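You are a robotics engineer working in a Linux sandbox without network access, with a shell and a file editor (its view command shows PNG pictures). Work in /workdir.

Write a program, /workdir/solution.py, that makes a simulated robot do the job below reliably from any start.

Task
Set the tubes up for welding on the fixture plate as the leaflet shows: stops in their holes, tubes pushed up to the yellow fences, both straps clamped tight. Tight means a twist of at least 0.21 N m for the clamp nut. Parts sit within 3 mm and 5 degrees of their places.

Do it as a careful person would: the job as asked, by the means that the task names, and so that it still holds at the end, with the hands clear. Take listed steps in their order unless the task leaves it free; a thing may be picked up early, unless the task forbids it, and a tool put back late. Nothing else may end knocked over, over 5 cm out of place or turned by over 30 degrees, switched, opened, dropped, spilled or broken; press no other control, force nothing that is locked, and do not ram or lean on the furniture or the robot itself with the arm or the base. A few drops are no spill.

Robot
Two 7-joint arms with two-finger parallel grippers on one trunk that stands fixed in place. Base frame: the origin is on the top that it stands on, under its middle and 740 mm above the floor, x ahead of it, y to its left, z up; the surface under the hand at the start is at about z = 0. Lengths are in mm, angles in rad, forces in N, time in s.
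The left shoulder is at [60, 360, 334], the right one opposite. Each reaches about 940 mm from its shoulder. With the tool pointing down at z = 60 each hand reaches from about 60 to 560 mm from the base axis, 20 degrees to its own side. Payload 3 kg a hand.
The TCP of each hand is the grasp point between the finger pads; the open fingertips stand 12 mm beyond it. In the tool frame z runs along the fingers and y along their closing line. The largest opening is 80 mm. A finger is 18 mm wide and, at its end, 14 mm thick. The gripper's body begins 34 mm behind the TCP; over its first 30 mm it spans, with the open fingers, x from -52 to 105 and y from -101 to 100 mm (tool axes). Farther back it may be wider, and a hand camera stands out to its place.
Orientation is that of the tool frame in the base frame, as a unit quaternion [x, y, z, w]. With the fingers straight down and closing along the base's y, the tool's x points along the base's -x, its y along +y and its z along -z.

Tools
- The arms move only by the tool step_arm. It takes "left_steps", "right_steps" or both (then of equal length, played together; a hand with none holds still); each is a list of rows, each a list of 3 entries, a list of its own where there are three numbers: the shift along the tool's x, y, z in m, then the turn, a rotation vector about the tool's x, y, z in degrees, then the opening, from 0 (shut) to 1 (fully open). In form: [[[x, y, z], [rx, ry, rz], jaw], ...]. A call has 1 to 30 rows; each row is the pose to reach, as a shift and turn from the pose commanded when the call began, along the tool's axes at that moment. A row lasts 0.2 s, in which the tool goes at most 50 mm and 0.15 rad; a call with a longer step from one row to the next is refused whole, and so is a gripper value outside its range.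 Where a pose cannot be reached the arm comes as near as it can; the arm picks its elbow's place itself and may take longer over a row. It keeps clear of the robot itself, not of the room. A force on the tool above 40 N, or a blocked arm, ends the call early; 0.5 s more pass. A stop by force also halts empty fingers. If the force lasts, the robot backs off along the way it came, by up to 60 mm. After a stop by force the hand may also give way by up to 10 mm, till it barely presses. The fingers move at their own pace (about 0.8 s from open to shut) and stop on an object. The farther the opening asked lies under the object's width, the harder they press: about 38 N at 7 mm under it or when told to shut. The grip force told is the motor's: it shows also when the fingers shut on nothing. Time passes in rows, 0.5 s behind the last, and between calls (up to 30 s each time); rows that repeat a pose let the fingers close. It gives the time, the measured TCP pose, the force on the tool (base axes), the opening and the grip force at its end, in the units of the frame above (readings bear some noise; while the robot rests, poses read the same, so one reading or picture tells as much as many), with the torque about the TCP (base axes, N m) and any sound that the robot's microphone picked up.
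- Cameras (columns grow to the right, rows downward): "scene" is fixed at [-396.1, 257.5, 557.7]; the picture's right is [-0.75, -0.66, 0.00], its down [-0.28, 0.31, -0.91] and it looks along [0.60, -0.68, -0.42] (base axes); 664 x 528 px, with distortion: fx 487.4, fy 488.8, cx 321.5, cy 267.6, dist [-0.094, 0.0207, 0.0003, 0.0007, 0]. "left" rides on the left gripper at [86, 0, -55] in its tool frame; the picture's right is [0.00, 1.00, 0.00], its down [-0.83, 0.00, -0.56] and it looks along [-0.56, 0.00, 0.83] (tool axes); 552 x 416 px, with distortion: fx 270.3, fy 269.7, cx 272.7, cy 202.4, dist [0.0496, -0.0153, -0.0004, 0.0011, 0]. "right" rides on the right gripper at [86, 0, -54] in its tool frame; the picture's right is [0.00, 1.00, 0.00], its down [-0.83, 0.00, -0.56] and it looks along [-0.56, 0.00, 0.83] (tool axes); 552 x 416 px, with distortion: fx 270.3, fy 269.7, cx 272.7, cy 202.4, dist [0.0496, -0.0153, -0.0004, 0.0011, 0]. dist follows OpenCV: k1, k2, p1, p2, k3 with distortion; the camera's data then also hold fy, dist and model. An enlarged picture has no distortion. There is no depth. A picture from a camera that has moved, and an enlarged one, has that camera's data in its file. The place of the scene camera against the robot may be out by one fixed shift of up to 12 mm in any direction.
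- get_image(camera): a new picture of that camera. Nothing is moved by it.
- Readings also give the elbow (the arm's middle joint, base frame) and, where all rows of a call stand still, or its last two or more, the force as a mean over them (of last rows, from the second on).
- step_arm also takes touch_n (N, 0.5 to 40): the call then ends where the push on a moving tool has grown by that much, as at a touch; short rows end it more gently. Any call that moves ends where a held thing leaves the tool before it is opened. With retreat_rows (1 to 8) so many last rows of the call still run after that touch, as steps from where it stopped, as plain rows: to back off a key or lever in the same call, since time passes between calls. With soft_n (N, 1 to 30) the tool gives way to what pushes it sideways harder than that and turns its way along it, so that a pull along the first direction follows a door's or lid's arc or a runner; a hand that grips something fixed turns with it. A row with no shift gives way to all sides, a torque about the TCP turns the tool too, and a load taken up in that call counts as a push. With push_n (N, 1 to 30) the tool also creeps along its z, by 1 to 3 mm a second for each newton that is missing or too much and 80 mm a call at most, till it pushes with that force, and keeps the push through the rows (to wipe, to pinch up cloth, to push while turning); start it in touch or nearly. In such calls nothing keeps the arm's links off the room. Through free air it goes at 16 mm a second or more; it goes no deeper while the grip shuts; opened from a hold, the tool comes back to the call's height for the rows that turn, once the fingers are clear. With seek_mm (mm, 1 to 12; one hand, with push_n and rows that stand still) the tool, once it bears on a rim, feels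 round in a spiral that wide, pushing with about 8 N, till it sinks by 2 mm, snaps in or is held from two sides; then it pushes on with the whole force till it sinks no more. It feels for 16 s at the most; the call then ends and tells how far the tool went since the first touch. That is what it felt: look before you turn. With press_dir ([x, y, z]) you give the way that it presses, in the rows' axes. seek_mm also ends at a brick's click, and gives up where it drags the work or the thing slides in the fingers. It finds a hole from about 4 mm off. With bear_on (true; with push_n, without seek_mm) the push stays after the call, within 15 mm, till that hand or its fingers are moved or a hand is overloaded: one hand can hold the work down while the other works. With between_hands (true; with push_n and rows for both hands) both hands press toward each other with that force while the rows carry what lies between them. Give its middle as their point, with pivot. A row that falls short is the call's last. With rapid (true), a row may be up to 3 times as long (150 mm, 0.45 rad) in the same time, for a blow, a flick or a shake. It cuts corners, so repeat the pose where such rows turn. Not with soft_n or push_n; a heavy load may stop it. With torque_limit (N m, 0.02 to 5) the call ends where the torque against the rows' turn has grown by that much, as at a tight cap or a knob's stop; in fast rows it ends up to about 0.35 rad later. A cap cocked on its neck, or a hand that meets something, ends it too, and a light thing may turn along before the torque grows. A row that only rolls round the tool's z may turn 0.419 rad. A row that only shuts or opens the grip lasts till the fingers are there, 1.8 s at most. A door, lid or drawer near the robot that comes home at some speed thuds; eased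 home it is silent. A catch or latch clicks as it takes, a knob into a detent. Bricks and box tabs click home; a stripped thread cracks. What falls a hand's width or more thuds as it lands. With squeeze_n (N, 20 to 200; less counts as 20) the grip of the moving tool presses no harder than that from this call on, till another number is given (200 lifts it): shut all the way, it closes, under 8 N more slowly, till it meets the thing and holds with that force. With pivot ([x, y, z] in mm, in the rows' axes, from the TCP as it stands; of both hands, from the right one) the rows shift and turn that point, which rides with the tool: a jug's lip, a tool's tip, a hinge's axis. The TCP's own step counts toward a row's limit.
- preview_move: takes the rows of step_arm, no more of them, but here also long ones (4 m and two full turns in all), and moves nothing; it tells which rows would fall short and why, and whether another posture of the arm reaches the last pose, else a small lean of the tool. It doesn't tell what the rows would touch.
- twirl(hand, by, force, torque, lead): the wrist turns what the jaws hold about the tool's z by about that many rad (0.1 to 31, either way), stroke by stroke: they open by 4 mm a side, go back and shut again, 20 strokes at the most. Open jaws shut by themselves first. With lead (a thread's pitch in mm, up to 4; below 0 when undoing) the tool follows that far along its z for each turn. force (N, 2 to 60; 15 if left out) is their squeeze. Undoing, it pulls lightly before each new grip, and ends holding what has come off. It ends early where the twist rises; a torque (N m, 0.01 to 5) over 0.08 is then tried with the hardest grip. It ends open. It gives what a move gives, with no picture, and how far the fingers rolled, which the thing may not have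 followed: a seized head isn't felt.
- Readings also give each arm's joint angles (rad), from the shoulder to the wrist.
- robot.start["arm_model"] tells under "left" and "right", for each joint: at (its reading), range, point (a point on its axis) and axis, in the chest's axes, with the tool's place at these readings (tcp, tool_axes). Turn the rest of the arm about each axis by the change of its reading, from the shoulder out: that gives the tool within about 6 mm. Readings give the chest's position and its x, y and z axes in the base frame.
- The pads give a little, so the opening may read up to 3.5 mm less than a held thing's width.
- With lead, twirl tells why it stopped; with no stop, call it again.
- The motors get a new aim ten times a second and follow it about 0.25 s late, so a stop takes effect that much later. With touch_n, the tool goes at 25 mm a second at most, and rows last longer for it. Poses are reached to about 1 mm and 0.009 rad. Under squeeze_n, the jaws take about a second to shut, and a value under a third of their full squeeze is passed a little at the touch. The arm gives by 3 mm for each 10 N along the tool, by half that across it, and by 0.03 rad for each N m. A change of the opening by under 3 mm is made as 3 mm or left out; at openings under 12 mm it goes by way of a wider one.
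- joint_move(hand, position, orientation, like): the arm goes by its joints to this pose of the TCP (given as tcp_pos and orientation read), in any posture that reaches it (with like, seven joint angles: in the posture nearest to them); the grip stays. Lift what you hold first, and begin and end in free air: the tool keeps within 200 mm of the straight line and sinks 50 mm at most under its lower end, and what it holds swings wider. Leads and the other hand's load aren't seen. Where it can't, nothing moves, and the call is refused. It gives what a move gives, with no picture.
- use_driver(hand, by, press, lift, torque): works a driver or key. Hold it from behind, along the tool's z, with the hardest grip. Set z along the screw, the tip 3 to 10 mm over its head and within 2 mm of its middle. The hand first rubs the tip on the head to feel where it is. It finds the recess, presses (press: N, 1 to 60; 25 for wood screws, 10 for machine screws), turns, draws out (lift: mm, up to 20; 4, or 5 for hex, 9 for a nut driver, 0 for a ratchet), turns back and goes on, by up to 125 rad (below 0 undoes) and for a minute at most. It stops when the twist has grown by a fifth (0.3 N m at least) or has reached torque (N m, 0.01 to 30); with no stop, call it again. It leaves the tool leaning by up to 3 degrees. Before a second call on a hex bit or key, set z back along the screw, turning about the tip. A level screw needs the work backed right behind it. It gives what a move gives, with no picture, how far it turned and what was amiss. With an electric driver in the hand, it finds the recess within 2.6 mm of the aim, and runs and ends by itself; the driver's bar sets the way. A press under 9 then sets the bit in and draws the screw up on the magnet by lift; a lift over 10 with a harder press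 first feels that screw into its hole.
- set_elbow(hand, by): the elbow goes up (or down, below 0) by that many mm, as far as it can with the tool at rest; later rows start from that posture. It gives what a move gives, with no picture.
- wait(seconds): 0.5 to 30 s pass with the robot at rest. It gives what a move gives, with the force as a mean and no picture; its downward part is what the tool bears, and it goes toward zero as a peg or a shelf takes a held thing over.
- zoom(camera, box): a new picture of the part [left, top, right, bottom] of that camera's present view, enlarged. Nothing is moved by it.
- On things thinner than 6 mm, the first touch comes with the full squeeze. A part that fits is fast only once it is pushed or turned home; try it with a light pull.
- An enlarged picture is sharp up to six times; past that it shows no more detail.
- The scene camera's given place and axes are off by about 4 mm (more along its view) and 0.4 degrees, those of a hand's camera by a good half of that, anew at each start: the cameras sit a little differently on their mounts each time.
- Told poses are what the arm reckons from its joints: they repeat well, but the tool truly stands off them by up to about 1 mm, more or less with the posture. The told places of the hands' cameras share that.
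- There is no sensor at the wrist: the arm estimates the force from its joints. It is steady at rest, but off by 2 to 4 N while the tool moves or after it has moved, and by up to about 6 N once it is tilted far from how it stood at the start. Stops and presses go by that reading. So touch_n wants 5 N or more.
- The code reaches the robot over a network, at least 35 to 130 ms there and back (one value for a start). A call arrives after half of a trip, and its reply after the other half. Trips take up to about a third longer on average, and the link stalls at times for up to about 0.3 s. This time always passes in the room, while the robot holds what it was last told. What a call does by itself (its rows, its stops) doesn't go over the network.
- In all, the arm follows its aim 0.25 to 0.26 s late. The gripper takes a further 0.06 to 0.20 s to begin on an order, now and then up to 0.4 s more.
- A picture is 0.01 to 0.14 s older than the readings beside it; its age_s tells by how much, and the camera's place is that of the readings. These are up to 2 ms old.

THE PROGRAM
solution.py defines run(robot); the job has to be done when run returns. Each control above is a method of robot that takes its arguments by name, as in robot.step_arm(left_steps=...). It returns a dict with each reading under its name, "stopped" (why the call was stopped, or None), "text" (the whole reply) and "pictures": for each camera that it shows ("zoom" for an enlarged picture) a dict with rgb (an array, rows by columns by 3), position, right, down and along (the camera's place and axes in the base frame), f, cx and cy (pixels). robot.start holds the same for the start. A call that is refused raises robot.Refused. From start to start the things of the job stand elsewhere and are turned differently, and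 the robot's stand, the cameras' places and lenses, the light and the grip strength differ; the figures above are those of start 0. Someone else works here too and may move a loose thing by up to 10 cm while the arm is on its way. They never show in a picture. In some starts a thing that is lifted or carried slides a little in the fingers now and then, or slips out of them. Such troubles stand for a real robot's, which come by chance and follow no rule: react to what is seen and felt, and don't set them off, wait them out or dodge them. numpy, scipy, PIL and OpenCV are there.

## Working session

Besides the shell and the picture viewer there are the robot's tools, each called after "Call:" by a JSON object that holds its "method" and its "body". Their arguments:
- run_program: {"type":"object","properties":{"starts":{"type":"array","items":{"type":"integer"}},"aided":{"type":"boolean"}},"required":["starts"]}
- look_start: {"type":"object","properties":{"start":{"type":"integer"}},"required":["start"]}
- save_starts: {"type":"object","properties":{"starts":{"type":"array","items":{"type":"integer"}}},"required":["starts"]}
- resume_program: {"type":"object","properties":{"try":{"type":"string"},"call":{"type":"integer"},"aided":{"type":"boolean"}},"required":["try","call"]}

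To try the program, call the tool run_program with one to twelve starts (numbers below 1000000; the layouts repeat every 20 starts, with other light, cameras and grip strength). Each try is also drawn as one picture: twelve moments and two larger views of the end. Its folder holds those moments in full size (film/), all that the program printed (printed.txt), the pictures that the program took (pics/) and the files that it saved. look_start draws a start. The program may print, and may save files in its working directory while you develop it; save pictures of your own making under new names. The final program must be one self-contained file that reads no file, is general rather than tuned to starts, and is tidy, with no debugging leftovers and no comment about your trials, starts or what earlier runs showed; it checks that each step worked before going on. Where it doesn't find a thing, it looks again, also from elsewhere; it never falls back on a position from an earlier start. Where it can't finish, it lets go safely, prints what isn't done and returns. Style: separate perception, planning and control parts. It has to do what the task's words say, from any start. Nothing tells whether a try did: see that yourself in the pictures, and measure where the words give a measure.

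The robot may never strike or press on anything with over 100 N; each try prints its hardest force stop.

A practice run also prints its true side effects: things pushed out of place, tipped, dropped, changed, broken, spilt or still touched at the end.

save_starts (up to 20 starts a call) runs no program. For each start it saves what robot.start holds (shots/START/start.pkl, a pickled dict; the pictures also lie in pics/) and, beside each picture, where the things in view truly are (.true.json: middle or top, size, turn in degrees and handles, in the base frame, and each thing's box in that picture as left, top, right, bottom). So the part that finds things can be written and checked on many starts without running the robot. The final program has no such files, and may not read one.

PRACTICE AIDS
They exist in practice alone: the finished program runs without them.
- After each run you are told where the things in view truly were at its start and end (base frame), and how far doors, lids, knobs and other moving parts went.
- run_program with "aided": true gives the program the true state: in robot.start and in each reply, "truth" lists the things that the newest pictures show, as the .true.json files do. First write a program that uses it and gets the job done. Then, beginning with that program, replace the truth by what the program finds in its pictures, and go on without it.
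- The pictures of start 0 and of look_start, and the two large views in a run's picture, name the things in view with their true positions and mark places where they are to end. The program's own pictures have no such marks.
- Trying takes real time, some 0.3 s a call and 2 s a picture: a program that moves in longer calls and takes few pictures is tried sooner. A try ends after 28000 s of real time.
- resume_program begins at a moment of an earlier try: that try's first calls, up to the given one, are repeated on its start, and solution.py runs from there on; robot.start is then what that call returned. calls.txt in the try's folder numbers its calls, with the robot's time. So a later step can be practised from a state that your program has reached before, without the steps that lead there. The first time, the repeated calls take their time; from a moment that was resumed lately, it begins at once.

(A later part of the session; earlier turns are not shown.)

```bash
cd /workdir && cat src/80_job.py
```

```text
# ======================================================================================
# The job: the leaflet's steps
# ======================================================================================

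ATTEMPTS = 10            # at one step
SETBACKS = 40            # in all
ERRANDS = 8              # to get at one part
OVERSHOOT = 1.2          # of a push against a fence
ASIDE, ASKEW = 2.6, np.radians(4)        # by which a part may be seen off its place

# How far above its place a part may first touch, and from how high it may be let go.
FIRST_TOUCH = {LONG_TUBE: 9, STRAP: 26, NUT: 7}
LAST_DROP = {STOP: 4, LONG_TUBE: 8, SHORT_TUBE: 7, STRAP: 5, NUT: SEATED}

STEPS = ([("put_in", STOP, seat) for seat in STOP_SEATS]
         + [("put_in", LONG_TUBE, FAR_TUBE_SEAT), ("push_home", LONG_TUBE, FAR_TUBE_SEAT),
            ("put_in", LONG_TUBE, NEAR_TUBE_SEAT), ("push_back", LONG_TUBE, NEAR_TUBE_SEAT)]
         + [("put_in", SHORT_TUBE, seat) for seat in SHORT_TUBE_SEATS]
         + [("look_over", LONG_TUBE, NEAR_TUBE_SEAT),
            ("push_home", SHORT_TUBE, SHORT_TUBE_SEATS[0]),
            ("push_home", LONG_TUBE, NEAR_TUBE_SEAT), ("check", LONG_TUBE, NEAR_TUBE_SEAT)]
         + [("put_in", STRAP, seat) for seat in STRAP_SEATS] + [("check", STRAP, STRAP_SEATS[-1])]
         + [(action, NUT, seat) for seat in NUT_SEATS for action in ("put_in", "tighten")]
         + [("check", NUT, NUT_SEATS[-1])])


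def drop_points(seat):
    """Where a part may be let go for a seat, as shifts along the plate's axes with costs."""
    if seat is FAR_TUBE_SEAT:
        return [((-21, -9, 0), 0.0)]
    if seat is NEAR_TUBE_SEAT:
        return [((x, -y, 0), y / 50) for x in (20, 28) for y in (9, 50, 80, 110)]
    if seat is SHORT_TUBE_SEATS[0]:
        return [((-0.6, -0.8, z), z / 2) for z in (5.5, 9.5)]
    if seat in SHORT_TUBE_SEATS:
        return [((-0.6, 0, 0), 0.0)]
    if seat in NUT_SEATS:
        return [((0, 0, THREAD_RUN), 0.0)]
    return [((0, 0, 0), 0.0)]


class Job:
    def __init__(self, robot):
        self.robot = robot
        self.hand = Hand(robot)
        self.scene = Scene()
        self.planner = Planner(self.scene)
        self.lookout = Lookout(self.hand, self.planner)

    # ---- moving one part ----

    def go_to(self, station):
        try:
            self.hand.travel(station, self.scene.solids())
        except Misfit:
            self.planner.failed.append(station.tool)
            raise

    def check_way(self, way, station, part=None):
        """Makes sure that a way which has been shifted is still free and in reach."""
        room = hand_clearance(between(way, 7), station.opening, self.scene.solids(part)).min()
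        if room < 0.3:
            raise Misfit("there is less room for the hand than it seemed")
        if not self.hand.reaches(*way):
            self.planner.failed.append(way[-1])
            self.hand.dead_ends.append(self.hand.joints)
            raise Misfit("the arm cannot follow the way")

    def hover_over(self, part, station):
        """Goes to a station and looks again; returns its way, fitted to the part."""
        self.go_to(station)
        planned = part.pose
        try:
            self.lookout.remeasure(part)
        except Trouble:
            self.planner.failed.append(station.tool)
            raise
        motion = part.pose @ planned.inverse()
        if part.kind.is_round and part.is_upright and planned.R[2, 2] > 0.9:
            motion = Pose(part.pose.p - planned.p)
        if np.trace(motion.R) < 2.9:
            raise Misfit(f"{part} lies otherwise than it seemed")
        way = station.moved(motion)
        self.check_way(way, station, part)
        return way

    def pick(self, transfer):
        part = transfer.part
        way = self.hover_over(part, transfer.pick)
        if self.hand.descend(way) > SEATED:
            self.planner.failed.append(way[-1])
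            raise Trouble(f"the fingers met something beside {part}")
        off = self.hand.pose.twist_to(way[-1]) * (1, 0, 1, 0, 1, 0)
        self.hand.grasp(part.kind, Pose().nudged(off) @ transfer.grip.tool.inverse())
        self.scene.parts.remove(part)
        self.hand.withdraw()
        if self.hand.was_stopped("passed its limit"):
            self.planner.failed.append(way[-1])
            self.hand.way_out = way[-2::-1]
            self.hand.sink(way[-1], step=3)
            self.let_go(transfer.pick, part.pose)
            raise Trouble(f"{part} does not come up")

    def carry(self, targets, station=None, exactly=True):
        """Brings the held part over one of the targets; returns the way down and the station."""
        hand, scene = self.hand, self.scene
        for _ in range(3):
            station = station or self.planner.placing(hand.held, hand.held.pose.inverse(), targets)
            if station is None:
                break
            try:
                self.go_to(station)
                shift = plate_shift(self.lookout.measure_held(exactly), scene)
                way = station.moved(station.label.shifted(shift)
                                    @ hand.held.pose.inverse() @ station.tool.inverse())
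                self.check_way(way, station)
                return way, station
            except Misfit:
                station = None
        return None

    def lower(self, way):
        """Sets the held part down, and tells whether it is deep enough to be let go."""
        hand, kind = self.hand, self.hand.held.kind
        if kind is STOP:
            hand.peck(way, PIN_LENGTH)
        elif kind is SHORT_TUBE:
            hand.tuck_in(way, *tucking(way[-1], hand.held, self.scene.plate))
        elif hand.descend(way, FIRST_TOUCH[kind]) > LAST_DROP[kind] and kind.bore:
            hand.feel_for_stud()
        hand.check_hold()
        if hand.is_blocked:
            self.planner.failed.append(way[-1])
        return hand.pose.p[2] - way[-1].p[2] <= LAST_DROP[kind]

    def let_go(self, station, rest):
        """Opens the fingers; the part drops to the level of the given pose."""
        kind, pose = self.hand.held.kind, self.hand.release(station.opening)
        level = Rotation.align_vectors([rest.R[:, 2]], [pose.R[:, 2]])[0].as_matrix()
        self.scene.parts.append(Part(kind, Pose((*pose.p[:2], rest.p[2]), level @ pose.R)))
        return self.scene.parts[-1]

    def set_aside(self, station=None):
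        """Lays the held part on the bare bench, or as near to it as the fingers allow."""
        hand = self.hand
        carried = station and self.carry([], station, exactly=False)
        for rise in (0, 3, 10, 25):
            choices = ([(pose.shifted(rise * UP), cost) for pose, cost in places]
                       for places in self.planner.resting_places(hand.held))
            carried = carried or first(self.carry(places, exactly=False) for places in choices)
            if carried:
                way, station = carried
                hand.descend([*way[:-1], way[-1].shifted(-rise * UP)], 4 + rise)
                self.let_go(station, station.label.shifted(-rise * UP))
                return hand.withdraw()
        raise Trouble(f"the {hand.held.kind.name} cannot be set down in this grip")

    def drag(self, stroke):
        hand, part = self.hand, stroke.part
        way = self.hover_over(part, stroke.station)
        rise = max(hand.descend(way[:3]), 0)
        if rise > 2 * SEATED:
            self.planner.failed.append(way[2])
            raise Trouble(f"the fingers met something above {part}")
        hand.draw(*(pose.shifted(rise * UP) for pose in way[2:4]))
        hand.way_out = way[4:]
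        hand.withdraw()
        part.pose = part.pose.shifted(way[3].p - way[2].p)
        self.lookout.remeasure(part)

    def shove(self, stroke, firmly=True):
        """Pushes a part against something firm, or else creeps up to the stroke's very end."""
        hand, way = self.hand, stroke.station.way
        self.go_to(stroke.station)
        self.check_way(way, stroke.station, stroke.part)
        if hand.descend(way[:3]) > SEATED:
            self.planner.failed.append(way[2])
            raise Trouble(f"the fingers met something beside {stroke.part}")
        heading = unit(way[3].p - way[2].p)
        hand.way_out = way[4:]
        hand.move(way[3].shifted((OVERSHOOT if firmly else -OVERSHOOT) * heading),
                  step=4, rest=1, touch_n=FIRM_TOUCH)
        if not firmly:
            hand.creep(way[3], heading, 2 * HOLE_PITCH if stroke.station.opening else 0)
        hand.move(hand.commanded.shifted(-3 * heading), step=3)
        hand.withdraw()
        stroke.part.pose = stroke.target

    def rake(self, raking):
        hand, station = self.hand, raking.stroke.station
        self.pick(raking.rake)
        self.go_to(station)
        self.lookout.measure_held(exactly=True)
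        start = station.way[2]
        shift = (start @ RAKE_GRIP.tool.inverse())(RAKE_TIP) - (start @ hand.held.pose)(RAKE_TIP)
        way = [pose.shifted(shift) for pose in station.way]
        self.check_way(way, station, raking.part)
        if hand.descend(way[:3]) < 8:
            hand.way_out = way[4:]
            hand.move(way[3], step=3, rest=2, touch_n=FIRM_TOUCH)
        else:
            self.planner.failed.append(way[2])
        hand.withdraw()
        raking.part.pose = raking.stroke.target
        self.set_aside(raking.rake.place)
        self.lookout.survey()

    def run_errand(self, errand):
        if errand.part.seat:
            self.scene.unseat(errand.part)
        if isinstance(errand, Transfer):
            self.pick(errand)
            self.set_aside(errand.place)
        elif isinstance(errand, Raking):
            self.rake(errand)
        elif errand.is_drag:
            self.drag(errand)
        else:
            self.shove(errand)

    def fetch(self, kind, targets):
        """Picks a part up in a grip that suits the targets, after making room if need be."""
        for _ in range(ERRANDS):
            if kind in (STRAP, NUT) and self.open_steps()[0][1] is not kind:
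                raise Misfit("what had to make way goes back first")
            parts = self.scene.loose(kind)
            parts = list(filter(self.scene.is_on_plate, parts)) or parts
            if not parts:
                raise Trouble(f"no loose {kind.name} is to be seen")
            transfer = self.planner.transfer(parts, targets)
            if transfer:
                self.pick(transfer)
                return transfer.place
            errand = first(map(self.planner.freeing, parts))
            if errand is None:
                break
            self.run_errand(errand)
        raise Trouble(f"no {kind.name} can be gripped")

    # ---- the steps ----

    def put_in(self, kind, seat):
        """Brings a part to its seat, or next to it if it is to be pushed or screwed home."""
        plate = self.scene.plate
        self.make_way(kind, seat)
        targets = [(plate @ seat.shifted(shift), cost) for shift, cost in drop_points(seat)]
        station = self.fetch(kind, targets)
        for _ in range(3 if kind is SHORT_TUBE else 2):
            carried = self.carry(targets, station)
            if not carried:
                raise Trouble(f"the {kind.name} cannot be put in with this grip")
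            way, station = carried
            if self.lower(way):
                break
            station = None
        else:
            raise Trouble(f"the {kind.name} does not go down into its place")
        rest = plate @ seat
        if kind is NUT:
            rest = rest.shifted((THREAD_RUN - self.hand.start_thread(self.scene.furniture)) * UP)
        part = self.let_go(station, rest)
        part.seat = seat
        if kind.is_round:
            part.pose = rest

    def make_way(self, kind, seat):
        """Takes stray parts off the plate, and those that bar the way to a seat."""
        scene = self.scene
        barring = scene.barring(kind, seat)
        if seat in STOP_SEATS[:2] and scene.seated(NEAR_TUBE_SEAT):
            self.push_home(LONG_TUBE, NEAR_TUBE_SEAT)
            if not self.planner.can_seat(kind, seat):
                barring = scene.barring(LONG_TUBE, NEAR_TUBE_SEAT)
        for part in barring:
            scene.unseat(part)
        for _ in range(ERRANDS):
            errand = first(self.planner.freeing(part, 2 * (kind is STRAP or not part.kind.is_round))
                           for part in sorted(scene.loose(), key=lambda p: p.kind is LONG_TUBE)
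                           if part.kind is not kind and scene.is_on_plate(part))
            if errand is None:
                break
            self.run_errand(errand)
        if kind is LONG_TUBE and any(map(scene.is_on_plate, scene.loose(SHORT_TUBE))):
            raise Trouble("a short tube bars the way for a long one")

    def push_home(self, kind, seat):
        """Pushes a tube up to the left fence and across to its place, till it is seen there.

        The near tube goes across first, so that it does not rub along its stops.
        """
        part, place = self.scene.seated(seat), self.scene.plate @ seat
        for tolerance in (1.1, 1.1, 1.5, 1.9, 2.1, 2.3, 2.6):
            self.lookout.inspect(part)
            along, across, _ = part.pose.R.T @ (place.p - part.pose.p)
            askew = abs(np.sin(part.pose.yaw - place.yaw)) * kind.half[0]
            is_short = kind is LONG_TUBE and abs(along) > tolerance + 0.3
            is_aside = abs(across) + askew / 2 > tolerance
            if not is_short and not is_aside:
                return
            across_first = is_aside and not (is_short and seat is FAR_TUBE_SEAT)
            stroke = (across_first and self.planner.closing_up(part, across)
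                      or is_short and self.planner.shoving(part, 0, along))
            if stroke:
                (self.drag if stroke.is_drag else self.shove)(stroke)
        raise Trouble(f"{part} does not go home")

    def push_back(self, _, seat):
        """Brings the near tube close to its stops, so that the short ones fit in.

        A push against the stops would lift them out of their holes.
        """
        scene, tube = self.scene, self.scene.seated(seat)
        if all(map(scene.seated, SHORT_TUBE_SEATS)):
            return
        for tolerance in (0.5, 0.5, 0.5, 0.6, 0.6, 0.7, 0.8, 0.9, 1.0):
            self.lookout.inspect(tube)
            along = tube.pose.inverse()(scene.plate(seat.p))[0]
            if abs(along) > 14:
                stroke = self.planner.shoving(tube, 0, along - 7 * np.sign(along))
            elif scene.gaps_at_stops(tube).max() > tolerance:
                stroke = self.planner.backing(tube)
            else:
                return self.look_over()
            if stroke:
                self.shove(stroke, firmly=False)
        raise Trouble(f"{tube} does not go back to its stops")

    def reach_round(self, nut):
        """Brings the open fingers round a nut; returns their winder, the station and the way."""
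        hand, station = self.hand, self.planner.turning(nut)
        if station is None:
            raise Trouble(f"there is no room to turn {nut}")
        self.planner.failed.append(station.tool)
        self.go_to(station)
        way = station.moved(Pose(plate_shift(hand.look(), self.scene)))
        self.check_way(way, station, nut)
        height = hand.feel_nut(way)
        hand.set_opening(station.opening)
        if hand.descend([*way[:-1], way[-1].shifted(max(height, 0) * UP)]) > SEATED:
            raise Trouble(f"the fingers met something beside {nut}")
        return Winder(hand, way[-1].p, height, self.scene.furniture), station, way

    def tighten(self, _, seat):
        """Runs a nut down on its strap, draws it tight and proves it."""
        nut = self.scene.seated(seat)
        winder, station, way = self.reach_round(nut)
        try:
            winder.run_down()
        finally:
            nut.pose = (self.scene.plate @ seat).shifted(winder.centre - winder.seat)
        winder.draw_tight()
        winder.prove()
        self.go_to(station)
        if self.hand.feel_nut(way) > SEATED:
            raise Misfit(f"{nut} is not down on its strap")

    def square(self, strap):
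        """Eases the nut on a strap that has turned under it, and pushes the strap straight."""
        nut = self.scene.nut_over(strap)
        nut.done.clear()
        winder = self.reach_round(nut)[0]
        if winder.height < SEATED:
            winder.loosen()
        for _ in range(7):
            self.lookout.inspect(strap)
            if self.scene.off_seat(strap, strap.seat)[2] < ASKEW / 2:
                return
            stroke = self.planner.squaring(strap)
            if stroke:
                self.shove(stroke, firmly=False)
        raise Trouble(f"{strap} does not come straight")

    def look_over(self, *_):
        self.lookout.check_fixture()

    def check(self, *_):
        """Measures all parts on the fixture, and opens the steps again for those that are off."""
        scene = self.scene
        self.look_over()
        for part in scene.parts:
            if part.seat is not None and not part.kind.is_round:
                along, across, turn = scene.off_seat(part, part.seat)
                if np.hypot(along, across) > ASIDE or turn > ASKEW:
                    if part.kind is not STRAP:
                        scene.reopen(part)
                    elif turn > ASKEW and scene.nut_over(part):
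                        self.square(part)
                    else:
                        scene.unseat(part)
                    raise Misfit(f"{part} was {np.hypot(along, across):.1f} mm and "
                                 f"{np.degrees(turn):.1f} degrees off")

    def open_steps(self):
        return [(action, kind, seat) for action, kind, seat in STEPS
                if not self.scene.seated(seat)
                or action not in {"put_in", *self.scene.seated(seat).done}]

    def free_hand(self):
        self.hand.withdraw()
        if self.hand.held:
            self.set_aside()

    def recover(self, attempt):
        """After trouble: empties the hand and looks round."""
        for _ in range(3):
            try:
                self.free_hand()
                return self.lookout.survey(attempt)
            except Trouble as trouble:
                print(f"Once more: {trouble}.")
        raise Trouble("the hand cannot get free")

    def work(self):
        """Takes the first open step, till none is left."""
        rest_left_arm(self.robot)
        self.lookout.first_survey()
        setbacks = []
        while self.open_steps():
            action, kind, seat = step = self.open_steps()[0]
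            if setbacks.count(step) >= ATTEMPTS or len(setbacks) >= SETBACKS:
                raise Trouble(f"the attempts with the {kind.name} have run out")
            try:
                getattr(self, action)(kind, seat)
                self.hand.withdraw()
                self.scene.seated(seat).done.add(action)
            except Misfit as misfit:
                print(f"Planning anew: {misfit}.")
                setbacks.append(step)
                if self.hand.held:
                    self.recover(len(setbacks))
            except Trouble as trouble:
                print(f"Looking again: {trouble}.")
                setbacks.append(step)
                self.recover(len(setbacks))

    def run(self):
        try:
            self.work()
            print("The tubes are set up and both straps are clamped.")
        except Trouble as trouble:
            print(f"The job is not finished: {trouble}.")
            print("Not done: " + ", ".join(f"{action.replace('_', ' ')} ({kind.name})"
                                           for action, kind, _ in self.open_steps()) + ".")
            try:
                self.free_hand()
            except Trouble as further:
                print(f"The hand stays as it is: {further}.")


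def run(robot):
    Job(robot).run()
```

```bash
cd /workdir && cat src/60_control.py src/62_hand.py src/70_lookout.py
```

```text
# ======================================================================================
# Control
# ======================================================================================

ROW_TURN = 0.13
MAX_ROWS = 30
TOUCH, FIRM_TOUCH = 8.0, 13.0
SEATED = 2.0             # how far above the end of a way the hand may come to a stand
DRAG_PRESS = 5.5         # by which the hand aims below a part that it drags, for about 20 N
NUT_OPENING = 42.0
STROKE = 2.6             # that the hand rolls in one go
BINDING_TWIST = 0.42     # N m, that a running nut is not forced beyond
PROOF_TWIST = 0.25       # N m, that a tight nut has to withstand
PECKS = np.vstack([(0, 0, 0), 0.9 * circle(5)[[0, 2, 4, 1, 3]]])


class Arm:
    """One arm: keeps its latest readings and turns wanted poses into calls."""

    def __init__(self, robot, side):
        self.robot, self.side = robot, side
        self.calibration = Calibration()
        self.read(robot.start)
        self.commanded = self.pose
        self.jaw = min(self.opening / FULL_OPENING, 1.0)

    def read(self, reply):
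        name = self.side + "_"
        self.reply = reply
        self.readings = np.array(reply[name + "joint angles"], float)
        self.joints = self.readings + self.calibration.offsets
        axes = Rotation.from_quat(reply[name + "orientation"]).as_matrix()
        self.pose = self.calibration.corrected(Pose(reply[name + "tcp_pos"], axes), self.readings)
        self.opening = float(reply[name + "gripper_width"])

    def was_stopped(self, cause):
        return cause in (self.reply.get("stopped") or "")

    @property
    def is_blocked(self):
        return self.was_stopped("blocked")

    def rows(self, targets, step):
        """Rows that lead from the commanded pose through the targets in straight lines."""
        rows, last = [], self.commanded
        for target in targets:
            twist = last.twist_to(target)
            count = int(max(np.linalg.norm(twist[:3]) / step,
                            np.linalg.norm(twist[3:]) / ROW_TURN)) + 1
            rows += [last.nudged(twist * (k + 1) / count) for k in range(count)]
            last = target
        return rows

    def encode(self, poses):
        twists = [self.commanded.twist_to(pose) for pose in poses]
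        return {self.side + "_steps": [[(t[:3] / 1000).tolist(), np.degrees(t[3:]).tolist(),
                                        self.jaw] for t in twists]}

    def play(self, poses, **options):
        """Runs the rows; False if they were stopped or fell short."""
        for begin in range(0, len(poses), MAX_ROWS):
            part = poses[begin:begin + MAX_ROWS]
            try:
                self.read(self.robot.step_arm(**self.encode(part), **options))
            except self.robot.Refused as refusal:
                raise Trouble(f"a move was refused ({refusal})") from refusal
            if self.reply["stopped"] or "out of reach" in self.reply["text"]:
                self.commanded = self.pose
                return False
            self.commanded = self.pose if "push_n" in options else part[-1]
        return True

    def move(self, *targets, step=20.0, rest=0, **options):
        """Moves in straight lines, by at most step mm a row, and rests for some rows."""
        rows = self.rows(targets, step)
        return self.play(rows + rows[-1:] * rest, **options)

    def reaches(self, *targets):
        """Asks the controller whether it could move through the targets."""
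        rows = self.rows(targets, 12.0)
        rows = [rows[int(k)] for k in np.linspace(0, len(rows) - 1, min(len(rows), MAX_ROWS))]
        return "fall short" not in self.robot.preview_move(**self.encode(rows))["text"]

    def set_opening(self, opening, **options):
        self.jaw = float(np.clip(opening / FULL_OPENING, 0, 1))
        self.play([self.commanded] * 2, **options)

    def swing_to(self, joints, halvings=4):
        """Goes to a posture by its joints, in shorter legs if a long one is refused.

        False if it is refused even so, or stopped.
        """
        readings = joints - self.calibration.offsets
        told = Postures(readings).tool()
        try:
            self.read(self.robot.joint_move(
                hand=self.side, position=told.p.tolist(), like=readings.tolist(),
                orientation=Rotation.from_matrix(told.R).as_quat().tolist()))
        except self.robot.Refused:
            return halvings > 0 and all(self.swing_to(posture, halvings - 1)
                                        for posture in ((self.joints + joints) / 2, joints))
        self.commanded = self.pose if self.reply["stopped"] else Postures(joints).tool()
        return not self.reply["stopped"]


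class Hand(Arm):
    """The working arm, which moves among things, grips them and carries a camera."""

    def __init__(self, robot):
        super().__init__(robot, "right")
        self.wood = None
        self.held = None             # a part, with its pose in the tool's frame
        self.squeeze = 0.0           # of the latest grasp
        self.way_out = []            # poses that lead back into free air
        self.dead_ends = []          # postures from which the arm could not go on

    def view_of(self, picture):
        if self.wood is None:
            self.wood = wood_chroma(picture)
        return View(picture, self.pose, self.readings, self.opening, self.wood, self.calibration)

    def look(self):
        return self.view_of(self.robot.get_image(camera=self.side)["pictures"][self.side])

    @property
    def load(self):
        return self.held.balls if self.held else NO_LOAD

    def check_hold(self):
        if self.held and self.opening < self.held.kind.width - 6:
            kind, self.held = self.held.kind, None
            raise Trouble(f"the {kind.name} is not in the fingers")

    def travel(self, station, solids):
        """Goes through free air to the first pose of a station."""
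        self.withdraw()
        if not self.held and abs(self.opening - station.opening) > 1.0:
            self.set_opening(station.opening)
        costs = station.costs + 0.5 * joint_distance(station.postures, self.joints)
        for joints in self.dead_ends:
            costs += 3.0 * (np.abs(station.postures - joints)[:, :6].max(1) < 0.4)
        for _ in range(3):
            goal = station.postures[costs.argmin()]
            path = PathFinder(solids, self.opening, self.load, self.joints, goal).find()
            if path and all(map(self.take_leg, path)):
                return
            costs = costs + 3.0 * (joint_distance(station.postures, goal) < 0.5)
        raise Misfit("there is no free path for the arm")

    def take_leg(self, joints):
        """False if the leg is refused. Where the arm meets something, it goes back."""
        before = self.joints
        arrived = self.swing_to(joints)
        self.check_hold()
        if not arrived and self.joints is not before and self.reply["stopped"]:
            reason = self.reply["stopped"]
            self.swing_to(before)
            raise Trouble(f"the arm met something on its way ({reason})")
        return arrived

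    def sink(self, *targets, step, firm_below=np.inf):
        """Goes down through the targets till it touches; if that is low enough, it tries firmly."""
        if self.move(*targets, step=step, rest=1, touch_n=TOUCH):
            return True
        if self.is_blocked or self.pose.p[2] > targets[-1].p[2] + firm_below:
            return False
        return self.move(*(pose for pose in targets[:-1] if pose.p[2] < self.pose.p[2] - 1),
                         targets[-1], step=min(step, 3), rest=1, touch_n=FIRM_TOUCH)

    def descend(self, way, pause=4.0, firm_below=np.inf):
        """Follows a way down, and tells by how much it ended above the last pose."""
        self.way_out = way[-2::-1]
        return self.close_in(way, pause, firm_below)

    def close_in(self, way, pause, firm_below):
        """Pauses shortly before the end of a way, and corrects for how far it is off there."""
        if self.sink(*way[:-1], way[-1].shifted(pause * UP), step=5):
            wanted = way[-1] @ self.pose.inverse() @ self.commanded
            self.sink(wanted.shifted(pause * UP), wanted, step=1.6, firm_below=firm_below)
        self.check_hold()
        return self.pose.p[2] - way[-1].p[2]

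    def peck(self, way, depth):
        """Puts a pin into its hole; from the rim it is lifted and tried a little aside."""
        above, inside = depth + 3.5, depth - 4
        gap = self.descend(way, above, inside)
        for aside in PECKS:
            if inside < gap < above and not self.is_blocked:
                gap = self.close_in([way[-1].shifted(aside)], above, inside)

    def tuck_in(self, way, entry, *further):
        """Follows a way down whose last stretch leads through some poses in light contact."""
        if self.descend([*way[:-1], entry], 9) < SEATED:
            correction = self.commanded @ entry.inverse()
            if self.move(*(correction @ pose for pose in further), step=1.6, touch_n=FIRM_TOUCH):
                self.sink(correction @ way[-1], step=2.5, firm_below=12)

    def creep(self, goal, heading, lever):
        """Closes the last small gap to a pose, so that no point within the lever goes past it."""
        for _ in range(4):
            askew = abs(goal.R[2] @ goal.twist_to(self.pose)[3:])
            missing = (goal.p - self.pose.p) @ heading - lever * askew
            step = min(0.75 * missing, 1.0, (goal.p - self.commanded.p) @ heading + 0.3)
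            if step > 0.18 and missing < 3.5:
                self.move(self.commanded.shifted(step * heading), rest=1)

    def withdraw(self):
        """Goes back into free air the way it came."""
        way, self.way_out = self.way_out, []
        if way:
            sideways = (self.commanded.p - way[0].p) * (1, 1, 0)
            above = Pose(way[0].p + sideways, self.commanded.R)
            if not self.move(above, *way[1:], step=12):
                self.check_hold()
                self.move(above, *way[1:], step=6)
            self.check_hold()

    def grasp(self, kind, pose):
        self.set_opening(0.0)
        self.held, self.squeeze = Part(kind, pose), float(self.reply["right_finger_force"])
        self.check_hold()

    def release(self, opening):
        """Lets go, and tells where the part was."""
        pose, self.held = self.pose @ self.held.pose, None
        self.set_opening(opening)
        return pose

    def draw(self, start, end):
        """Moves along a part's top, on which the arm's spring presses the fingertips."""
        if self.move(start.shifted(-DRAG_PRESS * UP), step=1.6, rest=2):
            self.move(end.shifted(-DRAG_PRESS * UP), step=4, rest=1)

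    def feel_for_stud(self):
        if not self.is_blocked:
            down = (self.commanded.R.T @ -UP).tolist()
            self.play([self.commanded] * 3, push_n=12, press_dir=down, seek_mm=4)

    def roll(self, centre, angle, pace, lead=0.0, **options):
        """Turns about the upright through a point, clockwise from above, by pace rad a row.

        It goes down by the lead for each full turn, and tells how far it has turned.
        """
        if abs(angle) < 0.05:
            return 0.0
        start = Pose(centre, tool_axes(self.commanded.yaw + np.pi))
        turns, before = np.linspace(0, angle, int(abs(angle) / pace) + 2)[1:], self.pose.yaw
        rows = [start @ Pose(turn * lead / (2 * np.pi) * UP, rot_z(turn)) for turn in turns]
        self.play(self.rows([start], 4.0) + rows + rows[-1:], **options)
        return wrap(before - self.pose.yaw - angle / 2) + angle / 2

    def feel_nut(self, way):
        """Touches a nut's top with the shut fingers; tells how far it stands above its seat."""
        on_top = way[-1].shifted((FINGER_REACH + NUT.half[2] - NUT_GRIP.p[2]) * UP)
        self.set_opening(0.0)
        gap = self.descend([*way[:-1], on_top.shifted(-3 * UP)], THREAD_RUN + 10) - 3
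        self.withdraw()
        return gap

    def start_thread(self, solids):
        """Turns the held nut back on the stud's tip, then on; tells how far it has gone down."""
        centre = self.commanded.p - UP
        back, on = 0.9 * roll_range(self.joints, NUT_OPENING + 8, solids)
        back = self.roll(centre, np.clip(on - 3.0, back, 0), 0.15)
        turned = self.roll(centre, min(on - back, 3.0), 0.12, THREAD_LEAD,
                           torque_limit=BINDING_TWIST)
        self.check_hold()
        return turned * THREAD_LEAD / (2 * np.pi)


class Winder:
    """Turns the nut between the open fingers, in strokes that all begin in the same posture."""

    def __init__(self, hand, seat, height, solids):
        self.hand = hand
        self.seat, self.height = seat, height    # of the TCP, at a tight nut and above that
        back, on = roll_range(hand.joints, NUT_OPENING + 6, solids)
        self.span = min(0.8 * (on - back), STROKE)
        if self.span < 0.5:
            raise Misfit("the hand has no room to roll")
        hand.roll(self.centre, (back + on - self.span) / 2, 0.2)
        self.posture = hand.joints

    @property
    def centre(self):
        return self.seat + max(self.height, 0) * UP

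    def take_posture(self):
        """Undoes the drift of the elbow, which would else bring some joint to its end."""
        hand, tool = self.hand, Postures(self.posture).tool()
        joints = follow(self.posture, tool, Pose(self.centre, tool_axes(tool.yaw + np.pi)))[0]
        if np.abs(hand.joints - joints).max() > 0.08:
            hand.take_leg(joints)
        if np.linalg.norm(hand.pose.p - self.centre) > 3.0:
            raise Misfit("the hand does not stay over the nut")

    def stroke(self, pace, **options):
        """Grips, turns, lets go and rolls back; tells how far, and whether the twist stopped it."""
        hand = self.hand
        self.take_posture()
        hand.grasp(NUT, NUT_GRIP.inverse())
        lead = THREAD_LEAD if self.height > 0.3 else 0.0
        turned = hand.roll(self.centre, self.span, pace, lead, **options)
        has_stalled, is_blocked = hand.was_stopped("torque"), hand.is_blocked
        hand.release(NUT_OPENING)
        if is_blocked or turned < 0.3 and not has_stalled:
            raise Misfit("the arm cannot follow the turn")
        self.height -= turned * THREAD_LEAD / (2 * np.pi)
        hand.roll(self.centre, -turned, 0.25)
        return turned, has_stalled

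    def run_down(self):
        """Turns the nut till it stalls near its seat, or a full turn farther than it can go."""
        stalls = 0
        while self.height > (1.5 if stalls >= 2 else -THREAD_LEAD):
            if stalls > 5:
                raise Trouble("the nut binds on its stud")
            turned, has_stalled = self.stroke(0.12, torque_limit=BINDING_TWIST)
            stalls = (stalls if turned < 1.0 else 0) + 1 if has_stalled else 0
        self.height = 0.0

    def draw_tight(self):
        """Brisk strokes, in which the pads rattle over the knurls; a weak grip needs more."""
        due = 30 * min(21 / self.hand.squeeze, 1) ** 3
        while due > 0:
            due -= self.stroke(0.4)[0]

    def prove(self):
        if not any(self.stroke(0.12, torque_limit=PROOF_TWIST)[1] for _ in range(6)):
            raise Trouble("the nut does not withstand the twist")

    def loosen(self):
        """Turns the nut back by some two turns, in brisk strokes."""
        hand = self.hand
        for _ in range(round(4 * np.pi / self.span)):
            self.take_posture()
            turned = hand.roll(self.centre, self.span, 0.25)
            hand.grasp(NUT, NUT_GRIP.inverse())
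            hand.roll(self.centre, -turned, 0.4)
            hand.release(NUT_OPENING)


def rest_left_arm(robot):
    arm = Arm(robot, "left")
    raised = arm.pose.shifted((LEFT_HAND_REST[2] - arm.pose.p[2]) * UP)
    if not arm.move(raised, Pose(LEFT_HAND_REST, arm.pose.R), step=45):
        raise Trouble("the left arm did not get out of the way")


# ======================================================================================
# The job: looking round
# ======================================================================================

ANYTHING_ON_THE_BENCH = block((-2000, 2000), (-2000, 2000), (0, TALLEST))
ANY_LOW_THING = block((-2000, 2000), (-2000, 2000), (0, 70))
SURVEY_SHIFTS = ((0, 0), (-50, 45), (25, 85), (-85, 0))
CLOSE_PITCHES = (26, 14, 34)
CALIBRATION_VIEWS = ((0, 30, 200), (-90, 30, 250), (180, 20, 230), (90, 0, 190), (0, 0, 190),
                     (-90, 0, 190))      # yaw and pitch in degrees, distance


class Lookout:
    """Takes the hand camera round and keeps the scene up to date."""

    def __init__(self, hand, planner):
        self.hand, self.planner, self.scene = hand, planner, planner.scene

    def view(self, point, distance, yaws, pitches, solids):
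        """A list of one view of the point, or of none if the camera cannot get there."""
        station = self.planner.viewing(np.array(point, float), distance, yaws, pitches, solids)
        if station is None:
            return []
        try:
            self.hand.travel(station, solids)
        except Misfit:
            return []
        return [self.hand.look()]

    def high_view(self, x, y, yaw, height=450):
        scene = self.scene
        solids = (scene.solids() + [ANY_LOW_THING] if scene.parts
                  else wall_solids(scene.bench) + [ANYTHING_ON_THE_BENCH])
        return self.view((x, y, 0), height, (yaw, yaw + 45, yaw - 45), (34, 22, 10), solids)

    def find_fixture(self):
        """Until the walls are seen, only the room that the arm takes up counts as free."""
        arm = Postures(self.hand.joints)
        x, y, _, radius = np.hstack([arm.link_balls(), arm.on_tool(COARSE_HAND_BALLS)])[0].T
        self.scene.bench = np.array([(0, max(*(x + radius), 650)), (min(*(y - radius), -600), 0)])
        views = []
        for x, y in ((280, -400), (280, -250), (330, -470), (280, -50)):
            views += self.high_view(x, y, 0, 480)
            self.scene.plate = find_plate(views[-1:])
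            if self.scene.plate:
                return views[-1:]
        raise Trouble("the fixture plate is not to be seen")

    def sweep(self, views, exploring=False, shift=(0, 0)):
        """Adds views from above that cover the job's share of the bench."""
        x, y, _ = self.scene.plate((-85, -110, 0))
        for stand in range(len(views), 6):
            if exploring:
                self.scene.bench = find_bench(views)
            (_, back), (right, _) = self.scene.bench
            stands = [(x, y, 0), (x, right + 190, 0), (x + 240, y, 180),
                      (back - 190, right + 170, 180), (back - 190, y + 400, 180),
                      (x - 40, y + 400, 0)]
            views += self.high_view(*(stands[stand] + np.r_[shift, 0]))
        return views

    def first_survey(self):
        """Finds the fixed things, calibrates the camera on the plate, then finds the parts."""
        scene = self.scene
        views = self.sweep(self.find_fixture(), exploring=True)
        self.find_furniture(views)
        close = [view for yaw, pitch, distance in CALIBRATION_VIEWS for view in self.view(
            scene.plate((-30, -125, 0)), distance, yaw + np.array([0, 30, -30]),
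            (pitch, pitch + 15), scene.furniture + [ANY_LOW_THING])]
        self.hand.calibration, scene.plate = calibrate(views + close, scene.plate)
        self.find_furniture(views)
        self.take_stock(views)
        if not scene.is_complete:
            self.survey(1)

    def find_furniture(self, views):
        scene = self.scene
        scene.bench = find_bench(views)
        scene.furniture = fixture_solids(scene.plate) + wall_solids(scene.bench)
        scene.furniture += filter(None, [find_block(views, scene.plate)])
        scene.furniture += find_leaflets(views, scene.bench, scene.furniture + ROBOT_BASES)

    def take_stock(self, views):
        scene = self.scene
        scene.parts = [p for p in scene.parts if p.seat is not None] + find_parts(views, scene)
        for tube, seat in itertools.product(scene.loose(LONG_TUBE), SEATS[LONG_TUBE]):
            if not scene.seated(seat) and np.less(scene.off_seat(tube, seat), (60, 25, 0.15)).all():
                tube.seat = seat
        scene.clutter = []
        scene.clutter = find_clutter(views, scene.bench, scene.solids()[1:] + ROBOT_BASES)
        scene.bare = find_bare_bench(views, scene)

    def survey(self, attempt=0):
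        """Finds the parts anew, from further places as long as one is missing."""
        views = []
        for k in range(attempt, attempt + 2):
            views += self.sweep([], shift=SURVEY_SHIFTS[k % len(SURVEY_SHIFTS)])
            self.review_seats(views)
            self.take_stock(views)
            if self.scene.is_complete:
                return

    def review_seats(self, views):
        """Finds out which seats are taken; False if a part has left its seat."""
        scene, all_there = self.scene, True
        for kind, seat in ((kind, seat) for kind in KINDS for seat in SEATS[kind]):
            part = scene.seated(seat)
            if not part and kind is LONG_TUBE:
                continue
            place = scene.plate @ seat.shifted(THREAD_RUN * (kind is NUT) * UP)
            fit = settle(part or Part(kind, place, seat), views, scene.solids(part), 5.0)
            if fit.seen < 0.35:
                continue
            if part and fit.match < (0.3 if kind is NUT else 0.55):
                scene.unseat(part)
                all_there = False
            elif part and not kind.is_round:
                if kind is LONG_TUBE and np.abs(fit.part.ends - part.ends).max() > 2.5:
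                    scene.reopen(part)
                part.pose = fit.part.pose
            elif not part and fit.match > (0.35 if kind is NUT else 0.78) and np.less(
                    scene.off_seat(fit.part, seat), (5, 5, 0.1)).all():
                scene.parts.append(fit.part)
        return all_there

    def check_fixture(self):
        """Looks the fixture over from close by, for parts that are not down in their seats."""
        scene = self.scene
        views = [view for y, yaw in ((-35, 0), (-125, 180), (-165, 0))
                 for view in self.view(scene.plate((-50, y, 25)), 230,
                                       yaw + np.array([0, 30, -30, 180]), CLOSE_PITCHES,
                                       scene.solids())]
        for view in views:
            view.camera = view.camera.shifted(-plate_shift(view, scene))
        for part in scene.parts:
            can_be_told = part.seat and part.kind is not NUT and len(views) > 1
            fit = can_be_told and unseated(part, views, scene)
            if fit:
                part.pose = fit.part.pose
                scene.unseat(part)
                raise Misfit(f"{part} is not down in its place")
        if not self.review_seats(views):
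            raise Trouble("a part has left its place")

    def remeasure(self, part):
        """Corrects the poses of a part under the hand and of its neighbours."""
        views = [self.hand.look()]
        for other in sorted(self.scene.loose(), key=lambda p: p is part):
            if other is not part and clearance(part.balls[None], other.solids)[0] < 50:
                fit = fit_part(other, views, self.scene.solids(other), ON_A_LEVEL, 4.0)
                if fit.match > 0.8 and fit.seen > 0.6:
                    other.pose = fit.part.pose
        fit = settle(part, views, self.scene.solids(part))
        least = 0.25 if part.seat else 0.45 if part.kind is STOP else 0.6
        if fit.match < least or fit.seen < 0.15:
            raise Trouble(f"{part} is no longer there")
        part.pose = fit.part.pose

    def measure_held(self, exactly):
        """Corrects the held part's pose in the hand, and returns the view."""
        hand = self.hand
        part = Part(hand.held.kind, hand.pose @ hand.held.pose)
        views = [hand.look()]
        fit = fit_held(part, views)
        if fit.match > (0.4 if part.kind.is_round else 0.5):
            hand.held.pose = hand.pose.inverse() @ fit.part.pose
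        elif exactly:
            raise Trouble(f"the {part.kind.name} sits askew in the fingers")
        return views[0]

    def inspect(self, part):
        """Measures a part on the fixture from above."""
        yaws = np.degrees(part.pose.yaw) + np.array([90, -90, 60, -60, 120, -120, 0, 180])
        views = self.view(part.pose.p, 130 + part.kind.size[0] / 2.5, yaws, CLOSE_PITCHES,
                          self.scene.solids())
        if not views:
            raise Trouble(f"{part} cannot be looked at")
        fit = settle(part, views, self.scene.solids(part))
        if fit.match < 0.6:
            raise Trouble(f"{part} is not to be seen where it was put")
        part.pose = fit.part.pose.shifted(-plate_shift(views[0], self.scene))
```

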